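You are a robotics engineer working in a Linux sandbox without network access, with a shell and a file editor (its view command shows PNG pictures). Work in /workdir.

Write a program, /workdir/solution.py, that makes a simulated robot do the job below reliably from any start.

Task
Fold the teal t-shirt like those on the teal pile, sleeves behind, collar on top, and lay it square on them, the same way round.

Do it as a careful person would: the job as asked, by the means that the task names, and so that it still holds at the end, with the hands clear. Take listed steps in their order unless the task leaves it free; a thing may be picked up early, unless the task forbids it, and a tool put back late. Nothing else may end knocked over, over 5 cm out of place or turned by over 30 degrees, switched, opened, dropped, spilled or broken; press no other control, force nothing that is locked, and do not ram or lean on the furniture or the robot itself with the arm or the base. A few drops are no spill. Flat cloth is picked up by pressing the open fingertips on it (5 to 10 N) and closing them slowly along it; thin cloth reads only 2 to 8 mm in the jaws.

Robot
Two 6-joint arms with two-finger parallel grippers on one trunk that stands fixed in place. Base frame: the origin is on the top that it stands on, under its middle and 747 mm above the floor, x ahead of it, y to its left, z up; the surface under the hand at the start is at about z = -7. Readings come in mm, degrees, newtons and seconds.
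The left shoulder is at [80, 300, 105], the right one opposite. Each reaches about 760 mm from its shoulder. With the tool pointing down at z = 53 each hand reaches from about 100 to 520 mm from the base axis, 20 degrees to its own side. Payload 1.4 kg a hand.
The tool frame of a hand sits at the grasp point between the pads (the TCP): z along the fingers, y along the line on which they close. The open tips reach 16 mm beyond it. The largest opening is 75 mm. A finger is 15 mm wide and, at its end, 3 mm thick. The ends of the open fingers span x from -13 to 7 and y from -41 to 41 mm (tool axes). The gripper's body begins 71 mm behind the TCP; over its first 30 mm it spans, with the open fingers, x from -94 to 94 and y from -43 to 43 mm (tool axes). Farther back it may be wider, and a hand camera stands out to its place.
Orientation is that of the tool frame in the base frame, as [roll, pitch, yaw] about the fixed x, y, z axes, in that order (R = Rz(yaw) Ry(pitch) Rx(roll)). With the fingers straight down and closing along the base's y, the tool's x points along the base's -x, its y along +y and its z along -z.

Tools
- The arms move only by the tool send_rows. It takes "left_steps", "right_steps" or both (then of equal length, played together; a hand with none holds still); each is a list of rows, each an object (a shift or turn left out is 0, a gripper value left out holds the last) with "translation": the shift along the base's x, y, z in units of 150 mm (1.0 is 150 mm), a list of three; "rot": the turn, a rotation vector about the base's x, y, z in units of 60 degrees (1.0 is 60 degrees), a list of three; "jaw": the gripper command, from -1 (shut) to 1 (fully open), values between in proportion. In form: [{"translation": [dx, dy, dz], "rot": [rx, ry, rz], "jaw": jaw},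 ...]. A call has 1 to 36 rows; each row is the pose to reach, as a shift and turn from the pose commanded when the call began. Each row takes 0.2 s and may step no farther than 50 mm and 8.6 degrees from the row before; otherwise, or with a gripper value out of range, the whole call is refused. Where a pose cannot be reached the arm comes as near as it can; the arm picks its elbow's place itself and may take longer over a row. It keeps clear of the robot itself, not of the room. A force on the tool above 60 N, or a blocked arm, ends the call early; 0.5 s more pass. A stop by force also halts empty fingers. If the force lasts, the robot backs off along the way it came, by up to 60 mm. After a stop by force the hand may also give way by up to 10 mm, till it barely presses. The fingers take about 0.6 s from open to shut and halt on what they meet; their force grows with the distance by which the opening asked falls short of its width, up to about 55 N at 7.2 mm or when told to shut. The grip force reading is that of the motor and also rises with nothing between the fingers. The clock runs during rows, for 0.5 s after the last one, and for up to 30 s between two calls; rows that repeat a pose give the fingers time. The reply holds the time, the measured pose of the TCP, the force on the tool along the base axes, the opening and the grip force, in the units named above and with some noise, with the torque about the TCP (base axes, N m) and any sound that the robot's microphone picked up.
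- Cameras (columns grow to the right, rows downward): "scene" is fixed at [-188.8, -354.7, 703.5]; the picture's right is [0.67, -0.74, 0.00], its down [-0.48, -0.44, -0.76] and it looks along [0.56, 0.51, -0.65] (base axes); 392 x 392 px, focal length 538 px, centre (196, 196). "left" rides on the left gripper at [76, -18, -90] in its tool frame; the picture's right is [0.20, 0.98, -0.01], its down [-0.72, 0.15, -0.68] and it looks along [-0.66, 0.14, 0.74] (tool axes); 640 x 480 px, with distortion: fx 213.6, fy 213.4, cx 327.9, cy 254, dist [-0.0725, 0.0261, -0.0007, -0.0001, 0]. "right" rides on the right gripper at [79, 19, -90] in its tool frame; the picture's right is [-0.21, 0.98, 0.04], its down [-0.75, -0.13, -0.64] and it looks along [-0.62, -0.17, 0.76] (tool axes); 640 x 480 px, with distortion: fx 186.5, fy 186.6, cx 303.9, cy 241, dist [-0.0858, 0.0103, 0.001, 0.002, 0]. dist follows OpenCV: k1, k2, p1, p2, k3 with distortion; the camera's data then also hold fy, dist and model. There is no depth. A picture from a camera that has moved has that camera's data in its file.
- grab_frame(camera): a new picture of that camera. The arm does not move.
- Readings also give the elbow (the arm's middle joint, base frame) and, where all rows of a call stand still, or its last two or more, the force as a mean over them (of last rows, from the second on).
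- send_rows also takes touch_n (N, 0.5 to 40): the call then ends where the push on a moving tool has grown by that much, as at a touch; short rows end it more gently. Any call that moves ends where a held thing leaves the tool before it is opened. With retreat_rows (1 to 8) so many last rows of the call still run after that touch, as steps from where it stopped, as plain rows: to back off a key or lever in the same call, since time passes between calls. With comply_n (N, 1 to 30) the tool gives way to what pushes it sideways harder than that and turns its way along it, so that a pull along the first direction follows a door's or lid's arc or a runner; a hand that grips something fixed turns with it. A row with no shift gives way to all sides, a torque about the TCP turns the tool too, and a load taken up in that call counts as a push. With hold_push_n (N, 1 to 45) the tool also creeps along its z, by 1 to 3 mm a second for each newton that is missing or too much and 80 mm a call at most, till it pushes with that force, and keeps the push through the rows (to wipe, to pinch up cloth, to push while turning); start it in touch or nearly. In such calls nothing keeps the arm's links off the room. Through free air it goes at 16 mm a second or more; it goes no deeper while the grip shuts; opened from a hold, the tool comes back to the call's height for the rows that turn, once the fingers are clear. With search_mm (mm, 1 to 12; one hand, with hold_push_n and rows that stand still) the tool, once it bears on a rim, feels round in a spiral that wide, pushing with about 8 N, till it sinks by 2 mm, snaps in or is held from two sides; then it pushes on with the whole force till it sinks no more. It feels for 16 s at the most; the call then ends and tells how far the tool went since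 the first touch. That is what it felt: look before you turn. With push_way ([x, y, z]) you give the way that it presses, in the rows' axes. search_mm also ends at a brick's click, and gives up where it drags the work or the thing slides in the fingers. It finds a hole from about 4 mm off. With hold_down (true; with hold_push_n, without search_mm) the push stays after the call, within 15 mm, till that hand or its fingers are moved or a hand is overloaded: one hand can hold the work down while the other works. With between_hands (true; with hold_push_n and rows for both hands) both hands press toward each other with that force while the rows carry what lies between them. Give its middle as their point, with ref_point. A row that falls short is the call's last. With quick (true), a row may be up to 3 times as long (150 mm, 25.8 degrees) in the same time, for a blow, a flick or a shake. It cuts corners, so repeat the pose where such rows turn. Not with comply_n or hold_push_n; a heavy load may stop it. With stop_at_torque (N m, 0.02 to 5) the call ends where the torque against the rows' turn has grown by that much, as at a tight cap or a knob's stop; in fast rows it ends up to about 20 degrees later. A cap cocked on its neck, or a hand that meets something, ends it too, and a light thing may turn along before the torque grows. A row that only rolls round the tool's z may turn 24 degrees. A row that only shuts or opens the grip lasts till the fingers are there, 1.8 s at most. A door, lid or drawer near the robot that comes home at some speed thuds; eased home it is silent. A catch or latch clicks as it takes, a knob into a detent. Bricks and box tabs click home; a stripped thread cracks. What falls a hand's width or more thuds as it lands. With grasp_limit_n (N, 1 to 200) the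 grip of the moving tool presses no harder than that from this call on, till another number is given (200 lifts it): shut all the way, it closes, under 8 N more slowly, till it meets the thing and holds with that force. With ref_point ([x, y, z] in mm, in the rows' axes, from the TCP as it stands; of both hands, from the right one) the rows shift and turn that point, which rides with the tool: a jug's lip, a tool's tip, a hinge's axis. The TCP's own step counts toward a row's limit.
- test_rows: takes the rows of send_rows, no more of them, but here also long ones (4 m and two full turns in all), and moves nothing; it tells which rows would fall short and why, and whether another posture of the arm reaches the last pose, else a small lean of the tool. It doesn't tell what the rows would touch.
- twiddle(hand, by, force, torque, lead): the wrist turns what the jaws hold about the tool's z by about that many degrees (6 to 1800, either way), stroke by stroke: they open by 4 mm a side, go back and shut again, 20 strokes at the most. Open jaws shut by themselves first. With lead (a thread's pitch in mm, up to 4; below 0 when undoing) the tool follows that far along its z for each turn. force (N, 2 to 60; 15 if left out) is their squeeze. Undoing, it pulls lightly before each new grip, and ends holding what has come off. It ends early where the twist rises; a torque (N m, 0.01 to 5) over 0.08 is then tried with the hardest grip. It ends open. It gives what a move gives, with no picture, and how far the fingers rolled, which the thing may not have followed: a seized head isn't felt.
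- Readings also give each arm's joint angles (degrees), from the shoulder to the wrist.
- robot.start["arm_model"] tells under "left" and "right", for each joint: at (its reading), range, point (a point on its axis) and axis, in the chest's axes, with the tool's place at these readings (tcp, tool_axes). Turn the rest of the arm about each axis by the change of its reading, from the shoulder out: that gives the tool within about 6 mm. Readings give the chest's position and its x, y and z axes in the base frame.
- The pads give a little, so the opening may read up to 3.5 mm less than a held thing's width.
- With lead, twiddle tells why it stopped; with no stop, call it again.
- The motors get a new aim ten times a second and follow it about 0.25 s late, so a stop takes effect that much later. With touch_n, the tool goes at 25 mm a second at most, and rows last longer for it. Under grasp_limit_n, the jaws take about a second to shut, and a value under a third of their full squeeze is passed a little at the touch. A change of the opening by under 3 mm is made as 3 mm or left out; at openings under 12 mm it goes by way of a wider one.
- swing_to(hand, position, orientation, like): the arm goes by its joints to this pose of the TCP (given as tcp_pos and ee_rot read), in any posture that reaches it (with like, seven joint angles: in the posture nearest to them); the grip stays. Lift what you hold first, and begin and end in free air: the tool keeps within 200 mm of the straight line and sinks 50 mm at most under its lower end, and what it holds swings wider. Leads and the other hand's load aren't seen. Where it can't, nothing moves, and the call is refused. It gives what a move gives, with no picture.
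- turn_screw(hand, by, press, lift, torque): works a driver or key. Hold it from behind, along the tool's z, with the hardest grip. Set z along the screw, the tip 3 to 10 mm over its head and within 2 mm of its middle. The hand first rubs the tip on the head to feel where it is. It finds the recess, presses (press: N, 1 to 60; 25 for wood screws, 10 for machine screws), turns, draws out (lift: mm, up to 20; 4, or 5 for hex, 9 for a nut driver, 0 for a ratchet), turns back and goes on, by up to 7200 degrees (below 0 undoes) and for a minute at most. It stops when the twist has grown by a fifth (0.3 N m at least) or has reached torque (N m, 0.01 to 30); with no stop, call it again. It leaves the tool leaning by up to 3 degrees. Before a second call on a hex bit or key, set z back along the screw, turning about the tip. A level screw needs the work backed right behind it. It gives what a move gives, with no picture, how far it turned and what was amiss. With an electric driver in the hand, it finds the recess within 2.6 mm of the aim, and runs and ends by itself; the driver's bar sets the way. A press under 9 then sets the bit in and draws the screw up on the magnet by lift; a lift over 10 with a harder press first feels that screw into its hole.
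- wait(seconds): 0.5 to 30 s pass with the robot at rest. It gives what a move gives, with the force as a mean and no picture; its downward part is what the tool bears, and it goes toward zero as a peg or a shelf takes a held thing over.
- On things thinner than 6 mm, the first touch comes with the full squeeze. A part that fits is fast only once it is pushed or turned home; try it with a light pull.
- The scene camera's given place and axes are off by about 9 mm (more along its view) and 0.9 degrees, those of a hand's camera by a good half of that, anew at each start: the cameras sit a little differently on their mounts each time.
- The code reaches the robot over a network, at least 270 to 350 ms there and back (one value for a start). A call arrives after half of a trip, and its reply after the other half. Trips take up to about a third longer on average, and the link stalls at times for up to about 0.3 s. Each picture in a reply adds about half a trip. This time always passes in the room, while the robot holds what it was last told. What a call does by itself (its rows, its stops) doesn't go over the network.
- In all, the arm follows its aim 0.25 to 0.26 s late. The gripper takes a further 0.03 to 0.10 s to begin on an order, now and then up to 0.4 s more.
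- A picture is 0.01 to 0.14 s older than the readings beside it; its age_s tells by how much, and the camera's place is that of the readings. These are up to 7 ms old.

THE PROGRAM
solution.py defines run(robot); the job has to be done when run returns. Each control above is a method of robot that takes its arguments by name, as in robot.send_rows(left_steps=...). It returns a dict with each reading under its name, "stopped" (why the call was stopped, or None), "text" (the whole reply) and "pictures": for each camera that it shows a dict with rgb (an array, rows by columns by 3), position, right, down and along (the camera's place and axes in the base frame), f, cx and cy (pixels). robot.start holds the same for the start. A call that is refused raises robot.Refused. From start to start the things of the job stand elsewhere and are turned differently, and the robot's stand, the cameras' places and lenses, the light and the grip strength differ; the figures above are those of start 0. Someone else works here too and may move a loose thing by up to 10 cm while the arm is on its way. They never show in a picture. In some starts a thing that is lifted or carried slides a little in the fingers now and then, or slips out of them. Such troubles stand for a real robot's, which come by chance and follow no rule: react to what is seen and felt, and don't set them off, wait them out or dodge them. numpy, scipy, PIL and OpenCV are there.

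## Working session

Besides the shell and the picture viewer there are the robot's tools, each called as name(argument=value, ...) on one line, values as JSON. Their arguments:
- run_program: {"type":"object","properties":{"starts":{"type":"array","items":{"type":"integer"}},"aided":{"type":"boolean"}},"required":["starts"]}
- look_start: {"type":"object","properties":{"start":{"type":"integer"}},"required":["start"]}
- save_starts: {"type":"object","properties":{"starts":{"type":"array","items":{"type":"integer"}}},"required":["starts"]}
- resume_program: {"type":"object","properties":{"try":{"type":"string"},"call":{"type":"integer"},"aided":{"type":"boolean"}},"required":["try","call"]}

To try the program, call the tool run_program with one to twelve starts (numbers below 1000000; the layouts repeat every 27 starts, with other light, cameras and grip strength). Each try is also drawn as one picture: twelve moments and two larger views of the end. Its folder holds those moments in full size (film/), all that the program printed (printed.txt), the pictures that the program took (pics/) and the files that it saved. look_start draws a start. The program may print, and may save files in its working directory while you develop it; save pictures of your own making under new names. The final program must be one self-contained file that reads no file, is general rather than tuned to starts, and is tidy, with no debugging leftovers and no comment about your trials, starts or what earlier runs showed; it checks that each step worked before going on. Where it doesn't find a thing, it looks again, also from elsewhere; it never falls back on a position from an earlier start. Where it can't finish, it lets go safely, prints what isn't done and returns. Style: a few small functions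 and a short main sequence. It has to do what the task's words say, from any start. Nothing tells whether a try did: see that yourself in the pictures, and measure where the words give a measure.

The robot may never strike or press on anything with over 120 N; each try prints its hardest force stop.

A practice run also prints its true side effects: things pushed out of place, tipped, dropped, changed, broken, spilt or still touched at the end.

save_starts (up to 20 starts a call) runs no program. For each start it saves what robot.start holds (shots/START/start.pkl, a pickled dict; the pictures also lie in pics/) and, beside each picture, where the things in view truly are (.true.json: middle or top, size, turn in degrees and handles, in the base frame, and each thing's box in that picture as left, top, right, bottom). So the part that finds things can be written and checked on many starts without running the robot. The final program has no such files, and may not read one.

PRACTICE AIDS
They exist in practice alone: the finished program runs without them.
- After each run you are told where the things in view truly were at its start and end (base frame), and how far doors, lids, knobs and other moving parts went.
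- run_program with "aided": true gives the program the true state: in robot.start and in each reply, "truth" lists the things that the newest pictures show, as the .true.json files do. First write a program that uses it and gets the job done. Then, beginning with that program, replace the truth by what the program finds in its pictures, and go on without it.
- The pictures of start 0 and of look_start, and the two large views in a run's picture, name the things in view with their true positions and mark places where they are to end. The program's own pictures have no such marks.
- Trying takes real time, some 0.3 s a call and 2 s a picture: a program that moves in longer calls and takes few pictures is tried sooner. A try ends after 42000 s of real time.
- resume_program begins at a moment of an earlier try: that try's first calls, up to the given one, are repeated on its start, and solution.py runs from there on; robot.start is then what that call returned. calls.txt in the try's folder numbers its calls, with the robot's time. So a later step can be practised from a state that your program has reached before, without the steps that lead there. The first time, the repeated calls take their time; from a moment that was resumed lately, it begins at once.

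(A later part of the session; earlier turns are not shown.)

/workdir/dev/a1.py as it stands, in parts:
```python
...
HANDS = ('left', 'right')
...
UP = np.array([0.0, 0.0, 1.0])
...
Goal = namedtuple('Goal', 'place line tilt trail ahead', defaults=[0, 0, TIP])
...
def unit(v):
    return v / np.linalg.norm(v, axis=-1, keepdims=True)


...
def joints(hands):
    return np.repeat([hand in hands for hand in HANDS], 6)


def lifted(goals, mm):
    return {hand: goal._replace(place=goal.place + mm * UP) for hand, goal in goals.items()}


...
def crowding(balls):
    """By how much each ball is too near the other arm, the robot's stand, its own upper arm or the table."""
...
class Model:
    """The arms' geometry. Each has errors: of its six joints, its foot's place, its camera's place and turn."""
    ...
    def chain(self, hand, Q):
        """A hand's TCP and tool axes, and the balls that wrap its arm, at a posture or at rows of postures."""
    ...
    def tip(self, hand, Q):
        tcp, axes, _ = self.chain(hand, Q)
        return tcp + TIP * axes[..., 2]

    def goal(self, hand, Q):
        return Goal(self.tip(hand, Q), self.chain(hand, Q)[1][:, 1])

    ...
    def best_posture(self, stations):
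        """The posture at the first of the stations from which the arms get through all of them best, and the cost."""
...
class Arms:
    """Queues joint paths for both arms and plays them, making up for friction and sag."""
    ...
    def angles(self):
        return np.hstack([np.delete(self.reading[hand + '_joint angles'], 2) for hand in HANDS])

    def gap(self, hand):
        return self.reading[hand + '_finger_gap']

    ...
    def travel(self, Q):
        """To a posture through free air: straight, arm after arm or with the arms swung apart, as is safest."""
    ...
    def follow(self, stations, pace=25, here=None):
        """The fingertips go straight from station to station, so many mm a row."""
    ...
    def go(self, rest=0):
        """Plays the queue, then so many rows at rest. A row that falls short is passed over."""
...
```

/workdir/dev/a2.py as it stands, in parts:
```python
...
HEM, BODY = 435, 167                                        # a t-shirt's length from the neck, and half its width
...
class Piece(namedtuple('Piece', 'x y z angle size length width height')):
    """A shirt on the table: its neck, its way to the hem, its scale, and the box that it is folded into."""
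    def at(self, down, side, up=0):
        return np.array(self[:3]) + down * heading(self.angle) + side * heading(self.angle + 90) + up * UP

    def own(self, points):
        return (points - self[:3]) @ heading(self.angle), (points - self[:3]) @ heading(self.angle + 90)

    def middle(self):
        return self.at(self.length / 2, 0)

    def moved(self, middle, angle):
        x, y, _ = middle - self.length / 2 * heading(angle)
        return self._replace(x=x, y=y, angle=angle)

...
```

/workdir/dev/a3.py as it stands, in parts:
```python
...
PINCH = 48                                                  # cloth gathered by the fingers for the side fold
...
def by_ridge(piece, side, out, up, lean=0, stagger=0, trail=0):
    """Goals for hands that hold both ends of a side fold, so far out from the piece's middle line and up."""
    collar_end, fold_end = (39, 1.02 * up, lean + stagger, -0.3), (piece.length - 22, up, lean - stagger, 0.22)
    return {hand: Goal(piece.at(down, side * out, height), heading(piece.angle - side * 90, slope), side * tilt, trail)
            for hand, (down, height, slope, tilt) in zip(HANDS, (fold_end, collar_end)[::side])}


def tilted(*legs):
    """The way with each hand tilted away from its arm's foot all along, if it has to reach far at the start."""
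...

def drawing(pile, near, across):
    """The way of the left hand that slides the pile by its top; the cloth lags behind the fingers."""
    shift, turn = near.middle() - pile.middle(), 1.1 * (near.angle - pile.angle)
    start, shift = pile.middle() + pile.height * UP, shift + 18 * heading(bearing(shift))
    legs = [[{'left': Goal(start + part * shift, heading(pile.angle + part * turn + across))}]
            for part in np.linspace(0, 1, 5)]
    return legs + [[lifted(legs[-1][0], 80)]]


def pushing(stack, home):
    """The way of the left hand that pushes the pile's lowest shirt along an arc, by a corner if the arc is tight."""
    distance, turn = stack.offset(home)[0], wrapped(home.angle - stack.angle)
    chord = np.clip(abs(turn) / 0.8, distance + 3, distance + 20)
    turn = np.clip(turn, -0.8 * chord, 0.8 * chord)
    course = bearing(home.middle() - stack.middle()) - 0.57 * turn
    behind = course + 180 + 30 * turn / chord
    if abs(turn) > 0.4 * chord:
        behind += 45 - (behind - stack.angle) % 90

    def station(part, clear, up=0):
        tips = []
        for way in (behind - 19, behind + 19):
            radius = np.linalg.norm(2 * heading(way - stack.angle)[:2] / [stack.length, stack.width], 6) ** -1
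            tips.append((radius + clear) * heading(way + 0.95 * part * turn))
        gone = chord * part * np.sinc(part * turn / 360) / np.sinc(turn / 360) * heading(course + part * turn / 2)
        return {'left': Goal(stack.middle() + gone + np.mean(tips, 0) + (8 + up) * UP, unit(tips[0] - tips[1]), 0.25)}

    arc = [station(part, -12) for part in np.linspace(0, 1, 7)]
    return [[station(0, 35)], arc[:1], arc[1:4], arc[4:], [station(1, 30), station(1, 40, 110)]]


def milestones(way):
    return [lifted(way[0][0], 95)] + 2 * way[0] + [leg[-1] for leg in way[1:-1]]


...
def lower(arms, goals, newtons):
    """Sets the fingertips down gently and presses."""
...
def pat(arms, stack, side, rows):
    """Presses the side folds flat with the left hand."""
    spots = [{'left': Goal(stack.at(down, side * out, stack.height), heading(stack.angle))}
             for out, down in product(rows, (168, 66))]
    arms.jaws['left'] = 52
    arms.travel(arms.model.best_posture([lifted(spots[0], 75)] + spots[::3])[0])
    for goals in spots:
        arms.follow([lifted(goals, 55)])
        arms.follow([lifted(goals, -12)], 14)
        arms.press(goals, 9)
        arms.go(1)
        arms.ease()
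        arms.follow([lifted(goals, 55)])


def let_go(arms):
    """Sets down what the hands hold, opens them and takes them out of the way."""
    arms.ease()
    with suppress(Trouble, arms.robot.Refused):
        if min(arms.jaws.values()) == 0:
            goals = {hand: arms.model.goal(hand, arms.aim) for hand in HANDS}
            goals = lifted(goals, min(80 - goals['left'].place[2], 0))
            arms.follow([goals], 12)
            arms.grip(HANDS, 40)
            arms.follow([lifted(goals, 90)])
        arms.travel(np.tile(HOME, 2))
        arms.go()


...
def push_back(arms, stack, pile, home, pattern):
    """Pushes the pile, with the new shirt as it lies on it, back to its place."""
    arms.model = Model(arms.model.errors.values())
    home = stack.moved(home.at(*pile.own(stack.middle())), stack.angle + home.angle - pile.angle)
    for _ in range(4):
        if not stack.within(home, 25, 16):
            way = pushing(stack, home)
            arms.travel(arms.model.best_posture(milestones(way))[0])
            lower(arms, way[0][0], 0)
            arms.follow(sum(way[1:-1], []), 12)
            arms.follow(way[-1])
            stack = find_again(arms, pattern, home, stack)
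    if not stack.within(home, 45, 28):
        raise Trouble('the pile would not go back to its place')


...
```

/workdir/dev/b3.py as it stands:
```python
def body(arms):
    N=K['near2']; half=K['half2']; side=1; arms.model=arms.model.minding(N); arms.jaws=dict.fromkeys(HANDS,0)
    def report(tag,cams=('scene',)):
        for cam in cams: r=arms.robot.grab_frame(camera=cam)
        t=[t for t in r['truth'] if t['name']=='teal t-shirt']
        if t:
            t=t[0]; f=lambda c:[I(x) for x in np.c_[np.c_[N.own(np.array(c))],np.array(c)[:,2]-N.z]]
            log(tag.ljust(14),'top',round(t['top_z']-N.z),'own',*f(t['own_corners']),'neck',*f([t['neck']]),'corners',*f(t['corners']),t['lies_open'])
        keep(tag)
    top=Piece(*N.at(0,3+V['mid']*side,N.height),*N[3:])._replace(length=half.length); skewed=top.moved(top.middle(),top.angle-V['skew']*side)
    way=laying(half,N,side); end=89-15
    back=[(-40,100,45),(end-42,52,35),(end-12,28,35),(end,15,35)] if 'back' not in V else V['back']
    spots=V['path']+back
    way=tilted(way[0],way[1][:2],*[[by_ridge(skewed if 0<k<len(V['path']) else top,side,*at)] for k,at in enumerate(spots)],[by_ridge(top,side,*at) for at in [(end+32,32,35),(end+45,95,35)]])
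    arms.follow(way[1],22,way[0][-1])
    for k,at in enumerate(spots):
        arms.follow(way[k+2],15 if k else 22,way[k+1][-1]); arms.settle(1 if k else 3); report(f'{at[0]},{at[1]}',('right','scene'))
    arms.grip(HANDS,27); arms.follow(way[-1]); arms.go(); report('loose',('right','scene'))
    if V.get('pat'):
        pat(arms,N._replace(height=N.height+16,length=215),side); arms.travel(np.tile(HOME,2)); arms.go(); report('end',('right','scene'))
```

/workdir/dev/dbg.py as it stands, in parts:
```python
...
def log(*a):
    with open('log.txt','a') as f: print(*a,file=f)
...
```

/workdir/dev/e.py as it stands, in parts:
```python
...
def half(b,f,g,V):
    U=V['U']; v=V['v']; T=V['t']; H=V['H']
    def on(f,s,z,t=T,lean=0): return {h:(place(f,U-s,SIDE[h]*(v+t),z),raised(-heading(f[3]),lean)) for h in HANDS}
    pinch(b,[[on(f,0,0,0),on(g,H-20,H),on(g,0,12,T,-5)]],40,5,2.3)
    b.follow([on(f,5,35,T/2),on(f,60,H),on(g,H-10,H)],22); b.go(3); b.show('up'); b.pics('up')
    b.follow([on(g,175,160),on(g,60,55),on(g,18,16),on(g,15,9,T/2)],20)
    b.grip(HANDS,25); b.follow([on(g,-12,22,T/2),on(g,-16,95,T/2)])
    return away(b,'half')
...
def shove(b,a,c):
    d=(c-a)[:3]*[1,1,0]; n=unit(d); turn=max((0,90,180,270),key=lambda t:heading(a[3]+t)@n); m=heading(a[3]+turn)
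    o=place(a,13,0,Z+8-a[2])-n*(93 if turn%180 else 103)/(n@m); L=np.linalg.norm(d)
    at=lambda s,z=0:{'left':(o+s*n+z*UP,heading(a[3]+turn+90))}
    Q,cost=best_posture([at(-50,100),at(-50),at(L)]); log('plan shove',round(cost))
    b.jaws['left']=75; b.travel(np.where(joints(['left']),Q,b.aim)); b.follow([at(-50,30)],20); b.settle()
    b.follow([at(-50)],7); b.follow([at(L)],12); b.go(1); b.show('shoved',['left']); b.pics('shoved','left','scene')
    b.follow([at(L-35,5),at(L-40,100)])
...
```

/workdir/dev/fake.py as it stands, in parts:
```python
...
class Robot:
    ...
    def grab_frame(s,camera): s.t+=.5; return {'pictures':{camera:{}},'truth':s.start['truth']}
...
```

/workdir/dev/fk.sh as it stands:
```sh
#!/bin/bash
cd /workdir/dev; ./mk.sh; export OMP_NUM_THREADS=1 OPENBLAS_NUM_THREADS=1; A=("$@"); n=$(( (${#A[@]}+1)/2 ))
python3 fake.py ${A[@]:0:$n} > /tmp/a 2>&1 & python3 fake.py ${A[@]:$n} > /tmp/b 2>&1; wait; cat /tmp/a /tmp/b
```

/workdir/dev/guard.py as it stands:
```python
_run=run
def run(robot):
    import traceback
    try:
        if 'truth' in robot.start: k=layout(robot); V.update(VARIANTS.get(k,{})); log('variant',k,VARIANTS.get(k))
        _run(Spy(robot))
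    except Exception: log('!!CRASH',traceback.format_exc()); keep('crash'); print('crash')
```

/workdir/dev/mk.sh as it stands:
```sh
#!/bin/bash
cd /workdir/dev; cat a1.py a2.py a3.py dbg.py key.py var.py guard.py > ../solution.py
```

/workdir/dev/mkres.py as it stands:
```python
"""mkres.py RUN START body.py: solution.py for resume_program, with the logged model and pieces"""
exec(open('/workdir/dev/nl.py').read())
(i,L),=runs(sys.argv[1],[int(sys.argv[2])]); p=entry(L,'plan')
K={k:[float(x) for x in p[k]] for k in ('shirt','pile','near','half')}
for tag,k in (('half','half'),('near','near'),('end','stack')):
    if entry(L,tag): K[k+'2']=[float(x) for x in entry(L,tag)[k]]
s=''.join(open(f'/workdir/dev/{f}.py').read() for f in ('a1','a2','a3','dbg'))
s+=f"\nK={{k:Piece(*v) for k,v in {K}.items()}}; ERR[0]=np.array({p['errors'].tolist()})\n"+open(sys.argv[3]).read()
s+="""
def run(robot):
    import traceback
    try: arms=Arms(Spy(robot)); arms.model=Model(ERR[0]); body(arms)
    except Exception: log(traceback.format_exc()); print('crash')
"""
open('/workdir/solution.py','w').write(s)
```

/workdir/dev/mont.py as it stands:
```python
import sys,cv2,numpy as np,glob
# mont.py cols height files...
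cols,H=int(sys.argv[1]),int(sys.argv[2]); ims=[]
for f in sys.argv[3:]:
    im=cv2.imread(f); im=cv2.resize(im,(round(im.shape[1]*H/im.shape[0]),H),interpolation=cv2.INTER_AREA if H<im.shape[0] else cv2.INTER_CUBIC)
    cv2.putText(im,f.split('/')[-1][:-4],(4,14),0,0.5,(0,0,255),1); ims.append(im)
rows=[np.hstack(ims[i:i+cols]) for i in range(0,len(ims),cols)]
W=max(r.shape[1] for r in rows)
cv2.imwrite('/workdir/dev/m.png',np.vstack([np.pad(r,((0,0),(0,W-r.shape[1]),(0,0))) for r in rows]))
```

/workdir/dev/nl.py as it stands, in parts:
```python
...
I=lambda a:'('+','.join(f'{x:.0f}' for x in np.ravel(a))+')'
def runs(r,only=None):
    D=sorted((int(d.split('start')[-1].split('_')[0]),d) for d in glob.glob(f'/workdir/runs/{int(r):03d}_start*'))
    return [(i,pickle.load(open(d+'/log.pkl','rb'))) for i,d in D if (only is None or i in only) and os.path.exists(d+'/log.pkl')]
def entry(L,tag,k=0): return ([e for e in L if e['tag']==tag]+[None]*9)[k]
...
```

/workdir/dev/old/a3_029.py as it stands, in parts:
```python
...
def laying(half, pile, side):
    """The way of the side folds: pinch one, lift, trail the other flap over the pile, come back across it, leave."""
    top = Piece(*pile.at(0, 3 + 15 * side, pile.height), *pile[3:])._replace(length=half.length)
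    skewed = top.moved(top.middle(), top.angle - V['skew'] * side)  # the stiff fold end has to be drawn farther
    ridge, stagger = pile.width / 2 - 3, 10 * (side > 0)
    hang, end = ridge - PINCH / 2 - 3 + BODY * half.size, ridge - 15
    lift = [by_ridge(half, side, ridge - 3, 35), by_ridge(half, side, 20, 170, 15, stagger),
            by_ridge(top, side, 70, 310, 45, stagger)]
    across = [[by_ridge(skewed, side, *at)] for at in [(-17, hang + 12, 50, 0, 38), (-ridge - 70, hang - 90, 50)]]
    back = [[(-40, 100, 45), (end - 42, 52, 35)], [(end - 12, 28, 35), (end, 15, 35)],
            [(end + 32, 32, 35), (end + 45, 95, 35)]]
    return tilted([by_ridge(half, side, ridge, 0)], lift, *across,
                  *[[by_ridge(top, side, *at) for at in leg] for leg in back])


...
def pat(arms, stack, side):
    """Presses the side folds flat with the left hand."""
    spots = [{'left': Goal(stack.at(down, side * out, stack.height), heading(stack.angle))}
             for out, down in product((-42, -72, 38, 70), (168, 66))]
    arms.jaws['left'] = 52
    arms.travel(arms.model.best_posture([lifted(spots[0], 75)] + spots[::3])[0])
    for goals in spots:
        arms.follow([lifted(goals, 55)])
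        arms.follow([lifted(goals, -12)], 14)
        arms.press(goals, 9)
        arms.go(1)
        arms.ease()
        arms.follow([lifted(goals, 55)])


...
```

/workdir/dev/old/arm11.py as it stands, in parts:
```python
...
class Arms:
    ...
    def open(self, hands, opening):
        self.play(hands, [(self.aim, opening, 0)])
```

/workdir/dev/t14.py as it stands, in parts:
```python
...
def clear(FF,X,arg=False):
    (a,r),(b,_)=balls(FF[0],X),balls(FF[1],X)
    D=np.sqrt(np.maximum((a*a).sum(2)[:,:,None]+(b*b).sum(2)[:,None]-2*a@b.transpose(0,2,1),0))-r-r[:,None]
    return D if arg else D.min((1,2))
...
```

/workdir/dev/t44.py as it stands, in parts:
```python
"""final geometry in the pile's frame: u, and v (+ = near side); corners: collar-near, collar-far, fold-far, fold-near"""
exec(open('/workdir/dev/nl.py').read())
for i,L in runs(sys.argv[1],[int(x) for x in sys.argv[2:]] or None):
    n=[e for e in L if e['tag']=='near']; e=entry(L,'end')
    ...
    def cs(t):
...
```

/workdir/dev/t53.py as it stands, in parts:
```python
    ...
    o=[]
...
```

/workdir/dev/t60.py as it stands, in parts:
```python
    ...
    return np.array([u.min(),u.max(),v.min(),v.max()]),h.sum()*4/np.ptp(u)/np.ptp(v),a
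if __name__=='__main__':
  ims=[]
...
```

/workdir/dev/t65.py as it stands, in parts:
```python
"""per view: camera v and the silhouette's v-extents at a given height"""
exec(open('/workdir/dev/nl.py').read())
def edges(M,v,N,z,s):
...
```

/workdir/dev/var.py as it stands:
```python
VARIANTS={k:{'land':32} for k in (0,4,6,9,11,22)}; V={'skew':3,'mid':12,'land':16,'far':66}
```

View /workdir/dev/m.png

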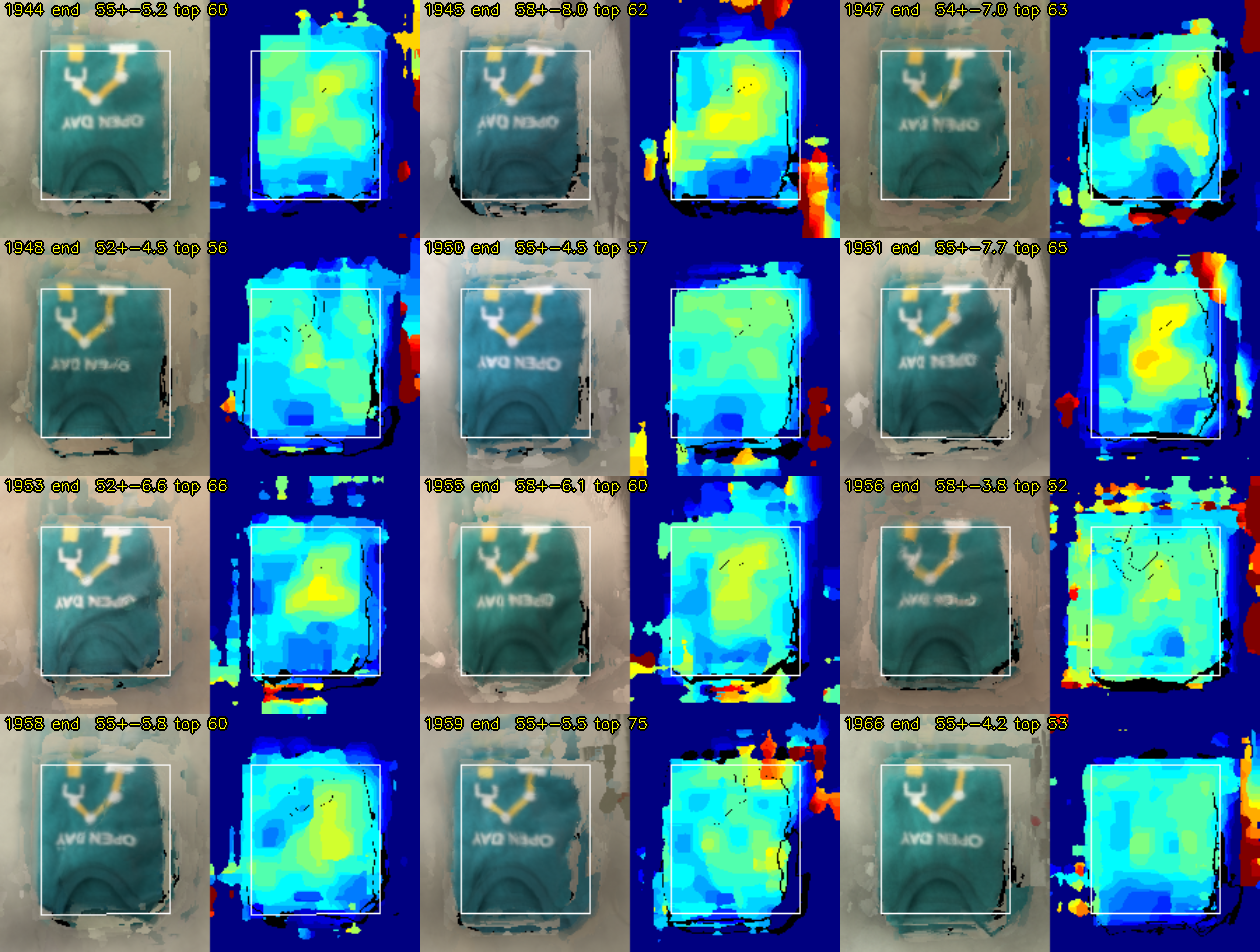

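View /workdir/runs/032_start1950/film.png

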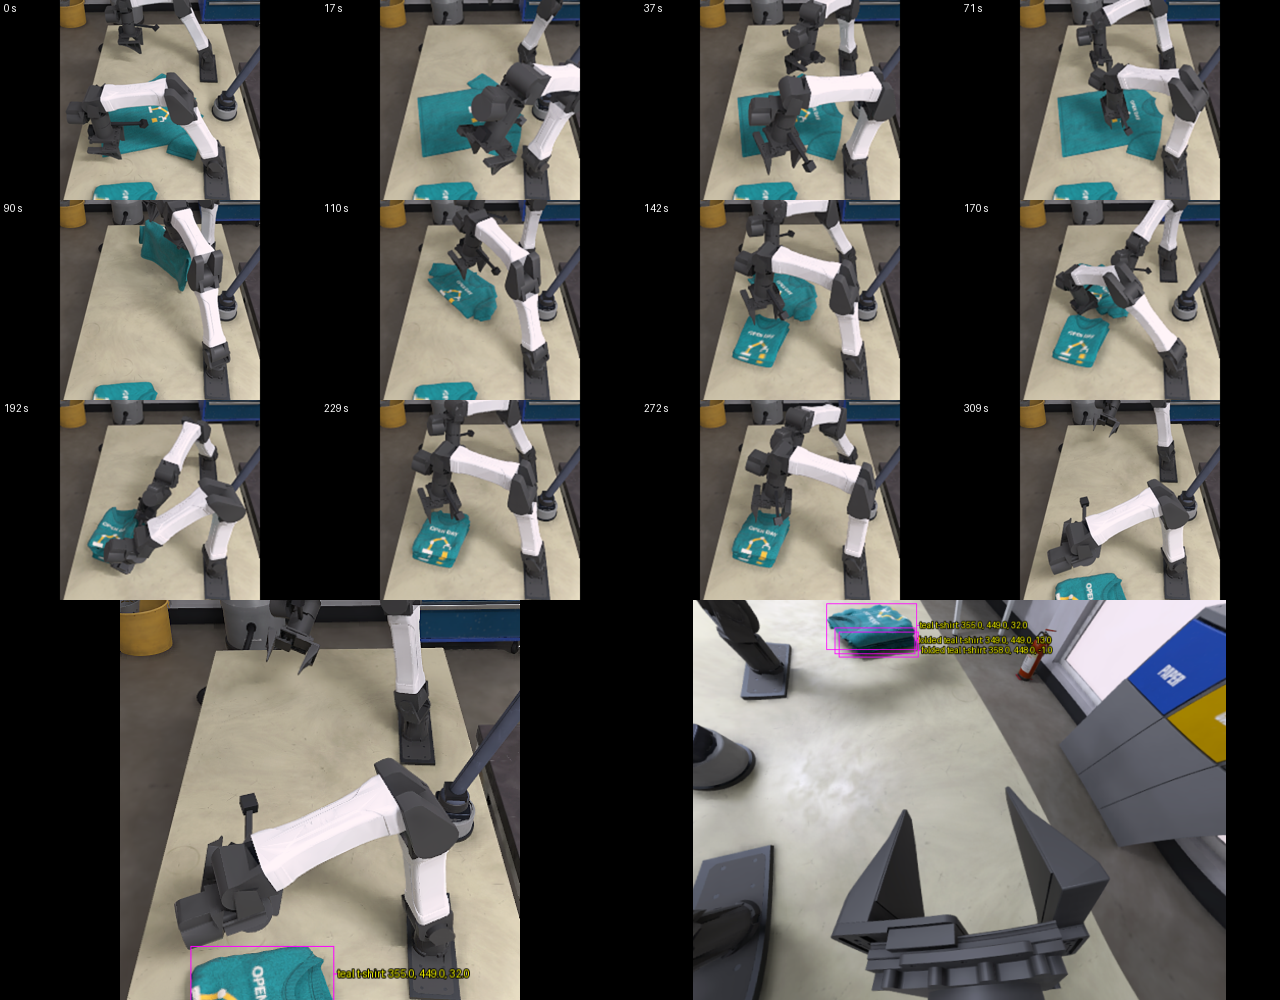

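```bash
cd /workdir/dev && export OMP_NUM_THREADS=1 && cat > t67.py <<'E'
"""replay the first push of a run"""
exec(open('/workdir/dev/nl.py').read())
class R: pass
def replay(L):
    e=entry(L,'end'); p=entry(L,'plan'); pile=Piece(*[x for x in L if x['tag']=='near'][-1]['near']); home=Piece(*p['pile']); stack=Piece(*e['stack'])
    home=stack.moved(home.at(*pile.own(stack.middle())),stack.angle+home.angle-pile.angle)
    Q=e['views'][-1][1]; R.start={h+'_joint angles':np.insert(Q[joints([h])],2,0) for h in HANDS}|{h+'_finger_gap':75 for h in HANDS}
    arms=Arms(R); arms.model=M=Model(e['errors']); way=pushing(stack,home); arms.settle=lambda *a:arms.queue.clear()
    Q0,c=M.best_posture(milestones(way)); arms.travel(Q0); lower(arms,way[0][0],0); arms.follow(sum(way[1:-1],[]),12); arms.follow(way[-1])
    return M,np.array(arms.queue)[:,:12],c,stack,home
if __name__=='__main__':
  for i,L in runs(sys.argv[1],[int(x) for x in sys.argv[2:]]):
    M,A,c,stack,home=replay(L); print(i,'cost',c,I(stack),I(home))
    tcp,ax,_=M.chain('left',A); cr=crowding({h:M.chain(h,A)[2] for h in HANDS})
    for k in range(0,len(A)):
        if k%4==0 or 36<k<46: print(k+1,I(A[k,:6]),'tip',I(M.tip('left',A[k])),'z',I(100*ax[k,:,2]),'y',I(100*ax[k,:,1]),'crowd',I([cr[k].max(),cr[k].argmax()]))
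E
python3 t67.py 32 1950; python3 t67.py 29 1923 | tail -14
```

```text
1950 cost 279.8431957907079 (399,79,-5,82,1,215,184,59) (259,464,-5,7,1,215,184,59)
1 (26,60,37,70,90,-6) tip (515,82,12) z (20,-9,-98) y (51,86,3) crowd (0,0)
5 (26,61,37,69,90,-6) tip (515,82,3) z (19,-9,-98) y (51,86,2) crowd (0,0)
9 (25,61,37,76,91,-2) tip (492,105,1) z (9,-2,-100) y (43,90,2) crowd (0,0)
13 (25,60,41,83,91,-6) tip (452,129,5) z (-6,6,-100) y (49,87,2) crowd (0,0)
17 (26,53,56,83,93,-14) tip (409,153,7) z (-16,15,-98) y (63,78,1) crowd (0,0)
21 (27,42,76,74,96,-22) tip (378,180,4) z (-15,19,-97) y (75,67,2) crowd (0,0)
25 (25,31,95,65,98,-33) tip (348,220,3) z (-12,22,-97) y (84,54,2) crowd (0,0)
29 (22,21,109,59,100,-45) tip (324,261,3) z (-8,24,-97) y (92,40,2) crowd (0,0)
33 (18,12,121,53,103,-59) tip (306,305,3) z (-5,25,-97) y (97,24,2) crowd (0,0)
37 (10,4,131,48,105,-76) tip (296,351,3) z (-1,26,-96) y (100,8,1) crowd (0,0)
38 (7,3,132,46,105,-81) tip (295,362,4) z (0,27,-96) y (100,4,1) crowd (0,0)
39 (5,1,134,45,105,-86) tip (294,374,4) z (1,27,-96) y (100,0,1) crowd (0,0)
40 (2,-0,135,44,105,-92) tip (293,386,4) z (2,27,-96) y (100,-4,1) crowd (0,0)
41 (-1,-1,137,42,105,-97) tip (293,397,4) z (3,27,-96) y (100,-8,1) crowd (0,0)
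42 (4,-4,139,44,105,-95) tip (280,378,3) z (3,27,-96) y (99,-13,-0) crowd (0,0)
43 (9,-7,142,46,105,-92) tip (267,361,3) z (3,27,-96) y (99,-17,-2) crowd (0,0)
44 (10,-10,137,52,105,-91) tip (272,358,29) z (5,26,-96) y (99,-16,0) crowd (0,0)
45 (10,-12,133,58,105,-91) tip (276,356,55) z (6,26,-96) y (99,-17,2) crowd (0,0)
46 (11,-13,129,63,105,-91) tip (274,354,77) z (6,26,-96) y (99,-17,2) crowd (0,0)
29 (29,18,114,57,100,-43) tip (298,239,3) z (-6,24,-97) y (95,31,2) crowd (0,0)
33 (25,9,125,53,102,-55) tip (283,278,3) z (-3,25,-97) y (99,17,2) crowd (0,0)
37 (19,1,134,49,104,-70) tip (273,318,3) z (1,26,-97) y (100,3,2) crowd (0,0)
38 (17,-1,136,48,104,-74) tip (271,328,3) z (2,26,-96) y (100,-0,1) crowd (0,0)
39 (15,-3,138,47,105,-78) tip (270,338,3) z (2,26,-96) y (100,-4,1) crowd (0,0)
40 (13,-5,140,46,105,-83) tip (268,349,3) z (3,26,-96) y (100,-7,1) crowd (0,0)
41 (10,-6,141,45,105,-88) tip (267,359,3) z (4,26,-96) y (99,-11,1) crowd (0,0)
42 (7,-8,142,44,105,-93) tip (267,369,3) z (5,26,-96) y (99,-14,1) crowd (0,0)
43 (4,-9,143,43,105,-98) tip (268,379,3) z (6,26,-96) y (98,-18,1) crowd (0,0)
44 (1,-10,144,42,104,-103) tip (269,388,3) z (6,26,-96) y (98,-21,1) crowd (0,0)
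45 (-2,-11,145,41,104,-109) tip (270,397,2) z (7,24,-97) y (97,-25,1) crowd (0,0)
46 (-5,-11,146,39,104,-113) tip (271,408,2) z (8,25,-96) y (96,-28,1) crowd (0,0)
49 (2,-19,151,44,103,-113) tip (242,381,-1) z (8,24,-97) y (92,-38,-2) crowd (0,0)
53 (3,-27,133,68,102,-113) tip (247,373,96) z (11,21,-97) y (91,-41,2) crowd (0,0)
```

```bash
cd /workdir/dev && export OMP_NUM_THREADS=1 && python3 - <<'E'
exec(open('/workdir/dev/t67.py').read().split("if __name__")[0])
(i,L),=runs(32,[1950]); M,A,c,stack,home=replay(L)
open('b4.py','w').write(f"A=np.array({A[35:].round(3).tolist()})\n"+'''
def body(arms):
    def show(tag):
        r=arms.reading; log(tag,'Q',arms.angles()[:6],'dQ',arms.angles()[:6]-arms.sent[:6],'tip',I(arms.model.tip('left',arms.angles())),'z',I(100*arms.model.chain('left',arms.angles())[1][:,2]),'y',I(100*arms.model.chain('left',arms.angles())[1][:,1]),'F',r['left_contact_force'],r['left_ft_torque'])
    A[:,6:]=arms.angles()[6:]; arms.sent=A[0]; show('start'); arms.robot.grab_frame(camera='left'); arms.robot.grab_frame(camera='right')
    for part in (A[1:5],A[5:7],A[7:]):
        arms.queue=[np.r_[a,75,75] for a in part]
        try: arms.go()
        except Trouble: log(arms.reading['text']); show('stop'); arms.robot.grab_frame(camera='left'); break
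        show('ok'); arms.robot.grab_frame(camera='left')
''')
E
python3 mkres.py 32 1950 b4.py
```

```text
(no output)
```

resume_program(try="032_start1950", call=123, aided=true)

```text
start 1950: the program ran to its end; ended at 302 s after 4 calls; force stops 1, the hardest at 60 N; side effects: od pile was pushed out of place; od pile is still touched; od pile is still touched; od tee is still touched; picture: runs/033_start1950/film.png
truly, at the start (base frame, mm): teal t-shirt middle [316.0, 39.0, -6.0], its own corners (two of the hem, then the upper outer ends) [[586.0, -54.0, -6.0], [490.0, 265.0, -6.0], [134.0, 248.0, -5.0], [279.0, -235.0, -5.0]], the middle of its top edge [122.0, -19.0, -6.0], 100% lying open; folded teal t-shirt middle [367.0, 472.0, 22.0]; folded teal t-shirt middle [374.0, 467.0, 2.0]
truly, at the end (base frame, mm): teal t-shirt middle [354.0, 421.0, 32.0], its own corners (two of the hem, then the upper outer ends) [[271.0, 418.0, 22.0], [222.0, 395.0, 23.0], [366.0, 358.0, 32.0], [316.0, 462.0, 22.0]], the middle of its top edge [256.0, 378.0, 32.0], 27% lying open; folded teal t-shirt middle [348.0, 420.0, 14.0]; folded teal t-shirt middle [357.0, 420.0, -1.0]
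```

```bash
cd /workdir/runs; d=$(ls -td 0* | head -1); echo $d; cat $d/log.txt; ls $d/pics | grep png; cd ../dev; python3 mont.py 3 320 $(ls ../runs/$d/pics/*.png | grep -v "/000_")
```

```text
033_start1950
start Q [ 15.9   5.4 127.1  42.2  99.4 -65.1] dQ [ 3.7 -0.6 -1.7 -6.8 -4.7  6.4] tip (329,298,3) z (13,14,-98) y (97,18,15) F [4.0, -9.5, 3.2] [-0.02, 0.29, 0.41]
!!STOP 301.5 stopped in row 4 (left hand): the force on the tool passed its limit at 60 N (the readings are from after the stop); the commanded pose is now the measured one
clock: 301.5
left_tcp_pos: [328.6, 319.0, 14.1]
left_ee_rot: [171.7, -8.8, 95.5]
left_contact_force: [-3.3, 3.7, -0.1]
left_ft_torque: [-0.02, 0.03, -0.12]
left_finger_gap: 74.8
left_grasp_force: 0.0
left_joint angles: [11.7, 2.3, 0.0, 131.2, 41.1, 100.8, -74.0]
left_elbow: [90.0, 294.1, 369.0]
right_tcp_pos: [378.8, -273.3, 222.2]
right_ee_rot: [147.3, -50.2, 108.7]
right_contact_force: [-0.1, -0.2, -0.4]
right_ft_torque: [-0.01, 0.01, 0.03]
right_finger_gap: 75.0
right_grasp_force: 0.1
right_joint angles: [-25.2, 9.3, 0.0, 97.6, 79.4, 32.8, 58.2]
right_elbow: [116.9, -326.9, 366.0]
left joints allow a turn about the tool's z of: [40.0, -200.0]
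right joints allow a turn about the tool's z of: [60.0, -190.0]
chest position: [0.1, -0.1, 104.9]
chest axes: [[1.0, 0.0001, 0.0], [-0.0001, 1.0, 0.0], [0.0, 0.0, 1.0]]
stops so far: 1, the hardest at 60 N
stopped in row 4 (left hand): the force on the tool passed its limit at 60 N (the readings are from after the stop); the commanded pose is now the measured one
stop Q [ 11.7   2.3 131.2  41.1 100.8 -74. ] dQ [0. 0. 0. 0. 0. 0.] tip (320,327,3) z (12,17,-98) y (99,10,14) F [-3.3, 3.7, -0.1] [-0.02, 0.03, -0.12]
155_left.png
156_right.png
158_left.png
```

View /workdir/dev/m.png

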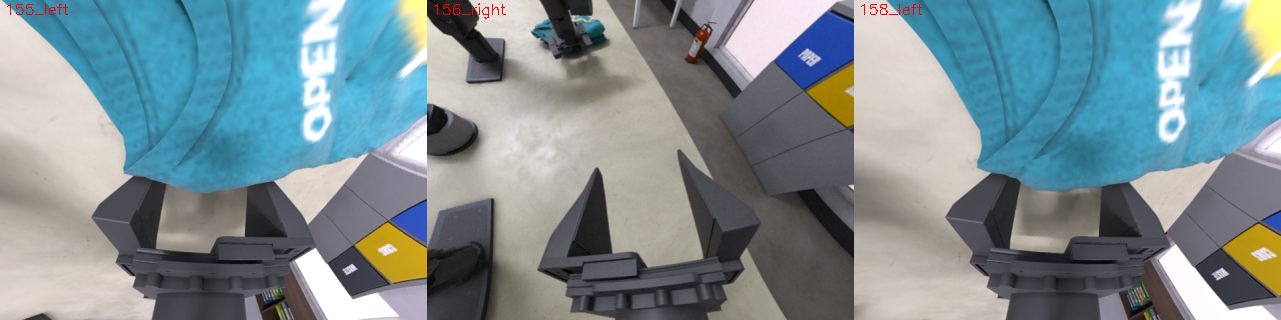

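```bash
cd /workdir/dev; cp old/a3_029.py a3.py && python3 - <<'E'
s=open('a3.py').read()
old=s[s.index("    top = Piece(*pile.at(0, 3 + 15 * side"):s.index("def drawing(")]
new='''    top = Piece(*pile.at(0, 3 + 13 * side, pile.height), *pile[3:])._replace(length=half.length)
    skewed = top.moved(top.middle(), top.angle - 3 * side)  # the stiff, folded end is drawn a little farther
    ridge, stagger = pile.width / 2 - 6, 10 * (side > 0)
    hang, end = ridge - PINCH / 2 - 3 + BODY * half.size, ridge - 15
    lift = [by_ridge(half, side, ridge - 3, 35), by_ridge(half, side, 20, 170, 15, stagger),
            by_ridge(top, side, ridge + 15, 310, 45, stagger)]
    across = [[by_ridge(skewed, side, *at)] for at in [(14, hang + 12, 50, 0, 38), (-ridge - 72, hang - 90, 50)]]
    back = [[(-40, 100, 45), (end - 42, 52, 35)], [(end - 12, 28, 35), (end, 15, 35)],
            [(end + 32, 32, 35), (end + 45, 95, 35)]]
    return tilted([by_ridge(half, side, ridge, 0)], lift, *across,
                  *[[by_ridge(top, side, *at) for at in leg] for leg in back])


'''
s=s.replace(old,new)
s=s.replace("product((-42, -72, 38, 70), (168, 66))","product((44, -44), (168, 66))").replace("[lifted(spots[0], 75)] + spots[::3]","[lifted(spots[0], 75)] + spots")
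s=s.replace("        return {'left': Goal(stack.middle() + gone + np.mean(tips, 0) + (8 + up) * UP, unit(tips[0] - tips[1]), 0.25)}","        return {'left': Goal(stack.middle() + gone + np.mean(tips, 0) + up * UP, unit(tips[0] - tips[1]), 0.25)}")
s=s.replace("def station(part, clear, up=0):","def station(part, clear, up=13):").replace("station(1, 40, 110)","station(1, 40, 120)")
s=s.replace("""            way = pushing(stack, home)
            arms.travel(arms.model.best_posture(milestones(way))[0])
            lower(arms, way[0][0], 0)
            arms.follow(sum(way[1:-1], []), 12)
            arms.follow(way[-1])
""","""            shove(arms, pushing(stack, home))
""")
s=s.replace('''def let_go(arms):''','''def shove(arms, way):
    """Pushes along the way with the left hand; if the fingers catch, they are lifted clear where they are."""
    arms.travel(arms.model.best_posture(milestones(way))[0])
    lower(arms, way[0][0], 0)
    arms.follow(sum(way[1:-1], []), 12)
    arms.follow(way[-1])
    try:
        arms.go()
    except Trouble:
        arms.follow([lifted({'left': arms.model.goal('left', arms.aim)}, 110)])


def let_go(arms):''')
open('a3.py','w').write(s)
E
echo 'VARIANTS={}; V={}' > var.py; grep -n "V\[" a?.py; ./fk.sh $(seq 0 26) 2>&1 | cut -c1-170; sed -n 1,200p fake.py | cut -c1-260
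```

```text
0 sim 252 cpu 45 (387,331,-5) (370,140,80) (375,-180,42) 1 (0,60,24) (13,9,1,2,6,5) 141s:24floor0.4 141s:PILE-20l4 146s:PILE-14l4
1 sim 250 cpu 39 (399,407,-11) (420,180,80) (360,-120,42) 1 (0,34,13) (30,10,1,2,9,8) 141s:PILE-6l4 143s:PILE-34l4 148s:PILE-20l4
2 sim 249 cpu 34 (431,335,-6) (420,180,80) (375,-135,42) 1 (0,38,28) (23,11,1,2,9,8) 141s:PILE-6l4 142s:24floor0.4 142s:PILE-29l4 147s:PILE-23l4
3 sim 258 cpu 27 (426,491,26) (370,180,80) (390,-135,42) 1 (0,36,51) (12,41,1,2,9,8) 144s:PILE-10l4 149s:PILE-6l4
4 sim 255 cpu 35 (327,422,-5) (370,140,80) (375,-180,42) 1 (0,61,24) (13,9,1,2,6,5) 143s:24floor0.4 143s:PILE-20l4 148s:PILE-14l4
5 sim 253 cpu 15 (598,207,-51) (370,180,-51) (390,-105,-42) -1 (0,42,143) (7,60,1,8,9,34) 106s:PILE-11l4
6 sim 262 cpu 29 (375,473,5) (420,180,80) (300,-135,14) 1 (0,50,2) (15,11,1,2,9,8) 73s:24root
7 sim 250 cpu 41 (406,365,14) (420,180,80) (360,-150,28) 1 (0,45,2) (15,10,1,2,11,10) 139s:23floor0.4
8 sim 251 cpu 10 (437,405,3) (420,180,80) (345,-135,28) 1 (0,46,2) (9,11,1,2,9,8) 143s:PILE-11l4 148s:PILE-6l4
9 sim 254 cpu 37 (362,438,48) (370,180,80) (390,-135,42) 1 (0,35,51) (12,41,1,2,9,8) 143s:PILE-10l4 148s:PILE-6l4
10 sim 254 cpu 42 (402,437,-14) (370,180,80) (390,-135,42) 1 (0,35,51) (12,41,1,2,9,8) 142s:PILE-10l4 147s:PILE-6l4
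11 sim 246 cpu 43 (426,245,8) (370,140,80) (375,-180,42) 1 (0,60,24) (13,9,1,2,6,5) 139s:24floor0.4 139s:PILE-20l4 144s:PILE-14l4
12 sim 249 cpu 43 (405,336,13) (370,180,80) (390,-135,42) 1 (0,35,51) (12,41,1,2,9,8) 142s:PILE-10l4 147s:PILE-6l4
13 sim 248 cpu 33 (403,347,-2) (420,180,80) (360,-120,42) 1 (0,34,13) (30,10,1,2,9,8) 140s:PILE-6l4 141s:PILE-34l4 146s:PILE-20l4
14 sim 252 cpu 9 (393,465,23) (420,180,80) (330,-135,28) 1 (0,59,2) (8,11,1,2,9,8) 143s:26floor0.4 143s:PILE-12l4
15 sim 249 cpu 38 (400,396,16) (420,180,80) (360,-120,42) 1 (0,34,13) (30,10,1,2,9,8) 140s:PILE-6l4 142s:PILE-34l4 147s:PILE-20l4
16 sim 183 cpu 11 (258,46,56) (258,46,56) (450,-240,56) 1 (29,22,50) (14,102,49,1,1,45) 57s:35floor0.5 102s:54floor0.4
17 sim 249 cpu 40 (471,273,-3) (420,180,80) (360,-150,28) 1 (0,45,2) (15,10,1,2,11,10) 141s:23floor0.4
18 sim 254 cpu 25 (474,358,2) (370,180,80) (390,-135,42) 1 (0,36,51) (12,41,1,2,9,8) 144s:PILE-10l4 149s:PILE-6l4
19 sim 249 cpu 30 (378,412,-70) (395,180,-70) (390,-135,-28) -1 (0,54,93) (7,4,1,2,2,2)
20 sim 250 cpu 25 (346,436,5) (420,180,80) (345,-135,28) 1 (2,46,2) (9,11,1,2,9,8) 142s:PILE-11l4 147s:PILE-6l4
21 sim 255 cpu 39 (386,404,20) (370,140,80) (375,-180,42) 1 (0,61,24) (13,9,1,2,6,5) 142s:24floor0.4 142s:PILE-20l4 147s:PILE-14l4
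22 sim 254 cpu 26 (334,431,-3) (370,180,80) (390,-135,42) 1 (0,36,51) (12,41,1,2,9,8) 142s:PILE-10l4 147s:PILE-6l4
23 sim 256 cpu 42 (462,398,-11) (370,140,80) (375,-180,42) 1 (0,60,24) (13,9,1,2,6,5) 143s:24floor0.4 143s:PILE-20l4 148s:PILE-14l4
24 sim 248 cpu 34 (414,357,9) (420,180,80) (360,-120,42) 1 (0,35,13) (30,10,1,2,9,8) 140s:PILE-6l4 141s:PILE-34l4 146s:PILE-20l4
25 sim 248 cpu 9 (374,375,15) (420,180,80) (345,-135,28) 1 (0,46,2) (9,11,1,2,9,8) 141s:PILE-11l4 146s:PILE-6l4
26 sim 249 cpu 38 (411,438,64) (420,180,80) (345,-135,28) 1 (0,46,2) (9,11,1,2,9,8) 140s:PILE-11l4 145s:PILE-6l4
"""kinematic dry run of solution.py (no cloth)"""
import os,time
exec(open('/workdir/dev/cal.py').read()); exec(open('/workdir/dev/key.py').read())
def tru(i):
    f=shirt_frame(i); a=np.radians(f[3]); s=np.r_[f[0]-434.5*np.cos(a),f[1]-434.5*np.sin(a),f[2]-1,f[3]]
    p=PILES[i%27]; a=np.radians(p[3]); return s,np.r_[p[0]-98*np.cos(a),p[1]-98*np.sin(a),s[2],p[3]]
class Robot:
    class Refused(Exception): pass
    def __init__(s,i):
        s.start=pickle.load(open(f'/workdir/shots/{i}/start.pkl','rb')); s.start['truth']=truth(i); s.r=dict(s.start); s.t=0; s.w=[]; s.all=[]
    def grab_frame(s,camera): s.t+=.5; return {'pictures':{camera:{}},'truth':s.start['truth']}
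    def hook(s,rows):
        s.Q=rows[-1]; s.all.append(rows); B={h:g['Model']().chain(h,rows[:,:12])[2] for h in SIDE}; c=g['crowding'](B)
        if c.max()>22: k=c.max(0).argmax(); s.w.append(f"{s.t:.0f}s:{c.max():.0f}"+('arms' if k<35 else 'stand' if (k-35)%70<30 else 'root' if (k-35)%70<40 else f'floor{(k-35)//70}.{((k-35)%70-40)//5}'))
        for h,b in B.items():
            for p in s.piles():
                d=np.hypot(np.maximum(p.beyond(b[:,5:30]),0),np.maximum(b[:,5:30,2]-p.height,0))-g['RADII'][5:30]
                if d.min()<-5: s.w.append(f'{s.t:.0f}s:PILE{d.min():.0f}{h[0]}{d.min(0).argmin()//5+1}')
    def send_rows(s,**kw):
        r=dict(s.r)
        for j,h in enumerate(SIDE):
            rows=kw.get(h+'_steps')
            assert len(rows)<=36; n=len(rows); p,R=np.zeros(3),Rot.identity()
            for row in rows:
                p2=150*np.array(row['translation']); R2=Rot.from_rotvec(60*np.array(row['rot']),degrees=True)
                assert np.linalg.norm(p2-p)<=50 and (R2*R.inv()).magnitude()<=np.radians(8.6)
                p,R=p2,R2
            r[h+'_joint angles']=np.insert(s.Q[6*j:6*j+6],2,0); r[h+'_finger_gap']=max(7,s.Q[12+j]); r[h+'_grasp_force']=55
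        s.t+=n*.2+.85; r['clock']=round(s.t,1); s.r=r; return r
os.makedirs(f'/tmp/fk{sys.argv[1]}',exist_ok=True); os.chdir(f'/tmp/fk{sys.argv[1]}')
for i in map(int,sys.argv[1:]):
    open('log.txt','w'); g={}; exec(open('/workdir/solution.py').read(),g); r=Robot(i); t0=time.time(); P=g['Piece']; ts,tp=tru(i); S,PL=P(*ts,1,435,600,2),P(*tp,1,212,184,36)
    def piles():
        T={e['tag']:e for e in g['LOG']}; return [P(*T['near']['near'])] if 'near' in T and 'end' not in T else [] if 'end' in T else [PL]
    r.piles=piles
    g.update(view_of=lambda *a:None,spot_things=lambda *a:(S,PL),rims_of=lambda *a:None,chest=lambda *a:None,match=lambda m,v,p,*a:(p,1),fit=lambda m,v,p,*a:(m,p))
    exec(open('/workdir/dev/fakemore.py').read())
    f=g['as_steps']; g['as_steps']=lambda a,rows:(r.hook(rows[:len(f(a,rows)['left_steps'])]),f(a,rows))[1]
    costs=[]; pin=g['carry']
    def pinch(a,st,*k):
        Q,_=a.model.best_posture(g['milestones'](st)); C=[]
        for goals in g['milestones'](st)[2:]: Q,c=a.model.posture(goals,Q,30); C.append(c)
        costs.append(g['I'](C)); return pin(a,st,*k)
    g['carry']=pinch; g['run'](r); e=([e for e in g['LOG'] if e['tag']=='plan']+[0])[0]
    if e: N,H=P(*e['near']),P(*e['half']); print(i,'sim',round(r.t),'cpu',round(time.time()-t0),*[g['I']([*p.middle()[:2],p.angle]) for p in (PL,N,H)],e['side'][0],*costs,*r.w)
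    t=open('log.txt').read()
    if 'CRASH' in t: print(i,t[t.index('CRASH'):][-170:].replace('\n','|'))
```

```bash
cd /workdir/dev && ./mk.sh; cp a3.py old/a3_034.py
```

```text
(no output)
```

run_program(starts=[1973,1976,1979,1981,1984,1987,1988,1989,1990,1994,1996,1997], aided=true)

```text
start 1973: the simulator could not run this start; take another

start 1976: the simulator could not run this start; take another

start 1979: the simulator could not run this start; take another

start 1981: the simulator could not run this start; take another

start 1984: the simulator could not run this start; take another

start 1987: the simulator could not run this start; take another

start 1988: the simulator could not run this start; take another

start 1989: the simulator could not run this start; take another

start 1990: the simulator could not run this start; take another

start 1994: the simulator could not run this start; take another

start 1996: the simulator could not run this start; take another

start 1997: the simulator could not run this start; take another
```

```bash
cd /workdir/dev && export OMP_NUM_THREADS=1; (python3 v5.py 34 end 3 & python3 t44.py 34 | cut -c1-5,19-; python3 t66.py 34; wait); grep -H '!!' ../runs/034_*/log.txt | cut -c9-150; python3 t53.py 34
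```

```text
Traceback (most recent call last):
  File "/workdir/dev/v5.py", line 12, in <module>
    grid(ims,int(sys.argv[3]))
    ~~~~^^^^^^^^^^^^^^^^^^^^^^
  File "<string>", line 24, in grid
IndexError: list index out of range
grep: ../runs/034_*/log.txt: No such file or directory
```

View /workdir/dev/m.png

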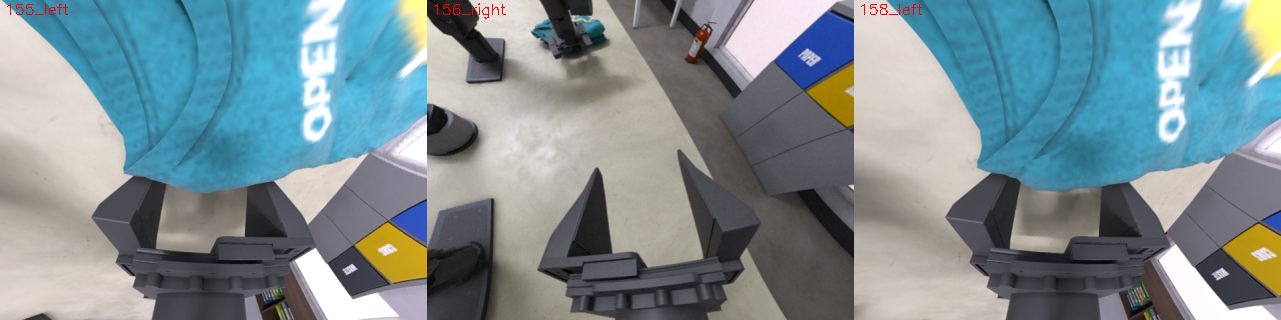

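```bash
cd /workdir; df -h . /tmp | cat; du -sh runs; ls -td runs/* | head -3; python3 -m py_compile solution.py && echo compiles; wc solution.py; rm -rf __pycache__; free -g | head -2; ps aux --sort=-%cpu | head -4 | cut -c1-150
```

```text
Filesystem      Size  Used Avail Use% Mounted on
/dev/vda        252G   18G   64G  22% /
/dev/vda        252G   18G   64G  22% /
17G	runs
runs/033_start1950
runs/032_start1944
runs/032_start1951
compiles
  944  6273 49354 solution.py
               total        used        free      shared  buff/cache   available
Mem:               3           0           3           0           0           3
USER       PID %CPU %MEM    VSZ   RSS TTY      STAT START   TIME COMMAND
root     12117  0.5  0.0      0     0 ?        I    13:58   2:45 [kdamond.0]
root         1  0.4  0.3  67340 14736 ?        S<Ll Jan04   6:20 /process_api --firecracker-init --addr 0.0.0.0:2024 --max-ws-buffer-size 32768 --bloc
```

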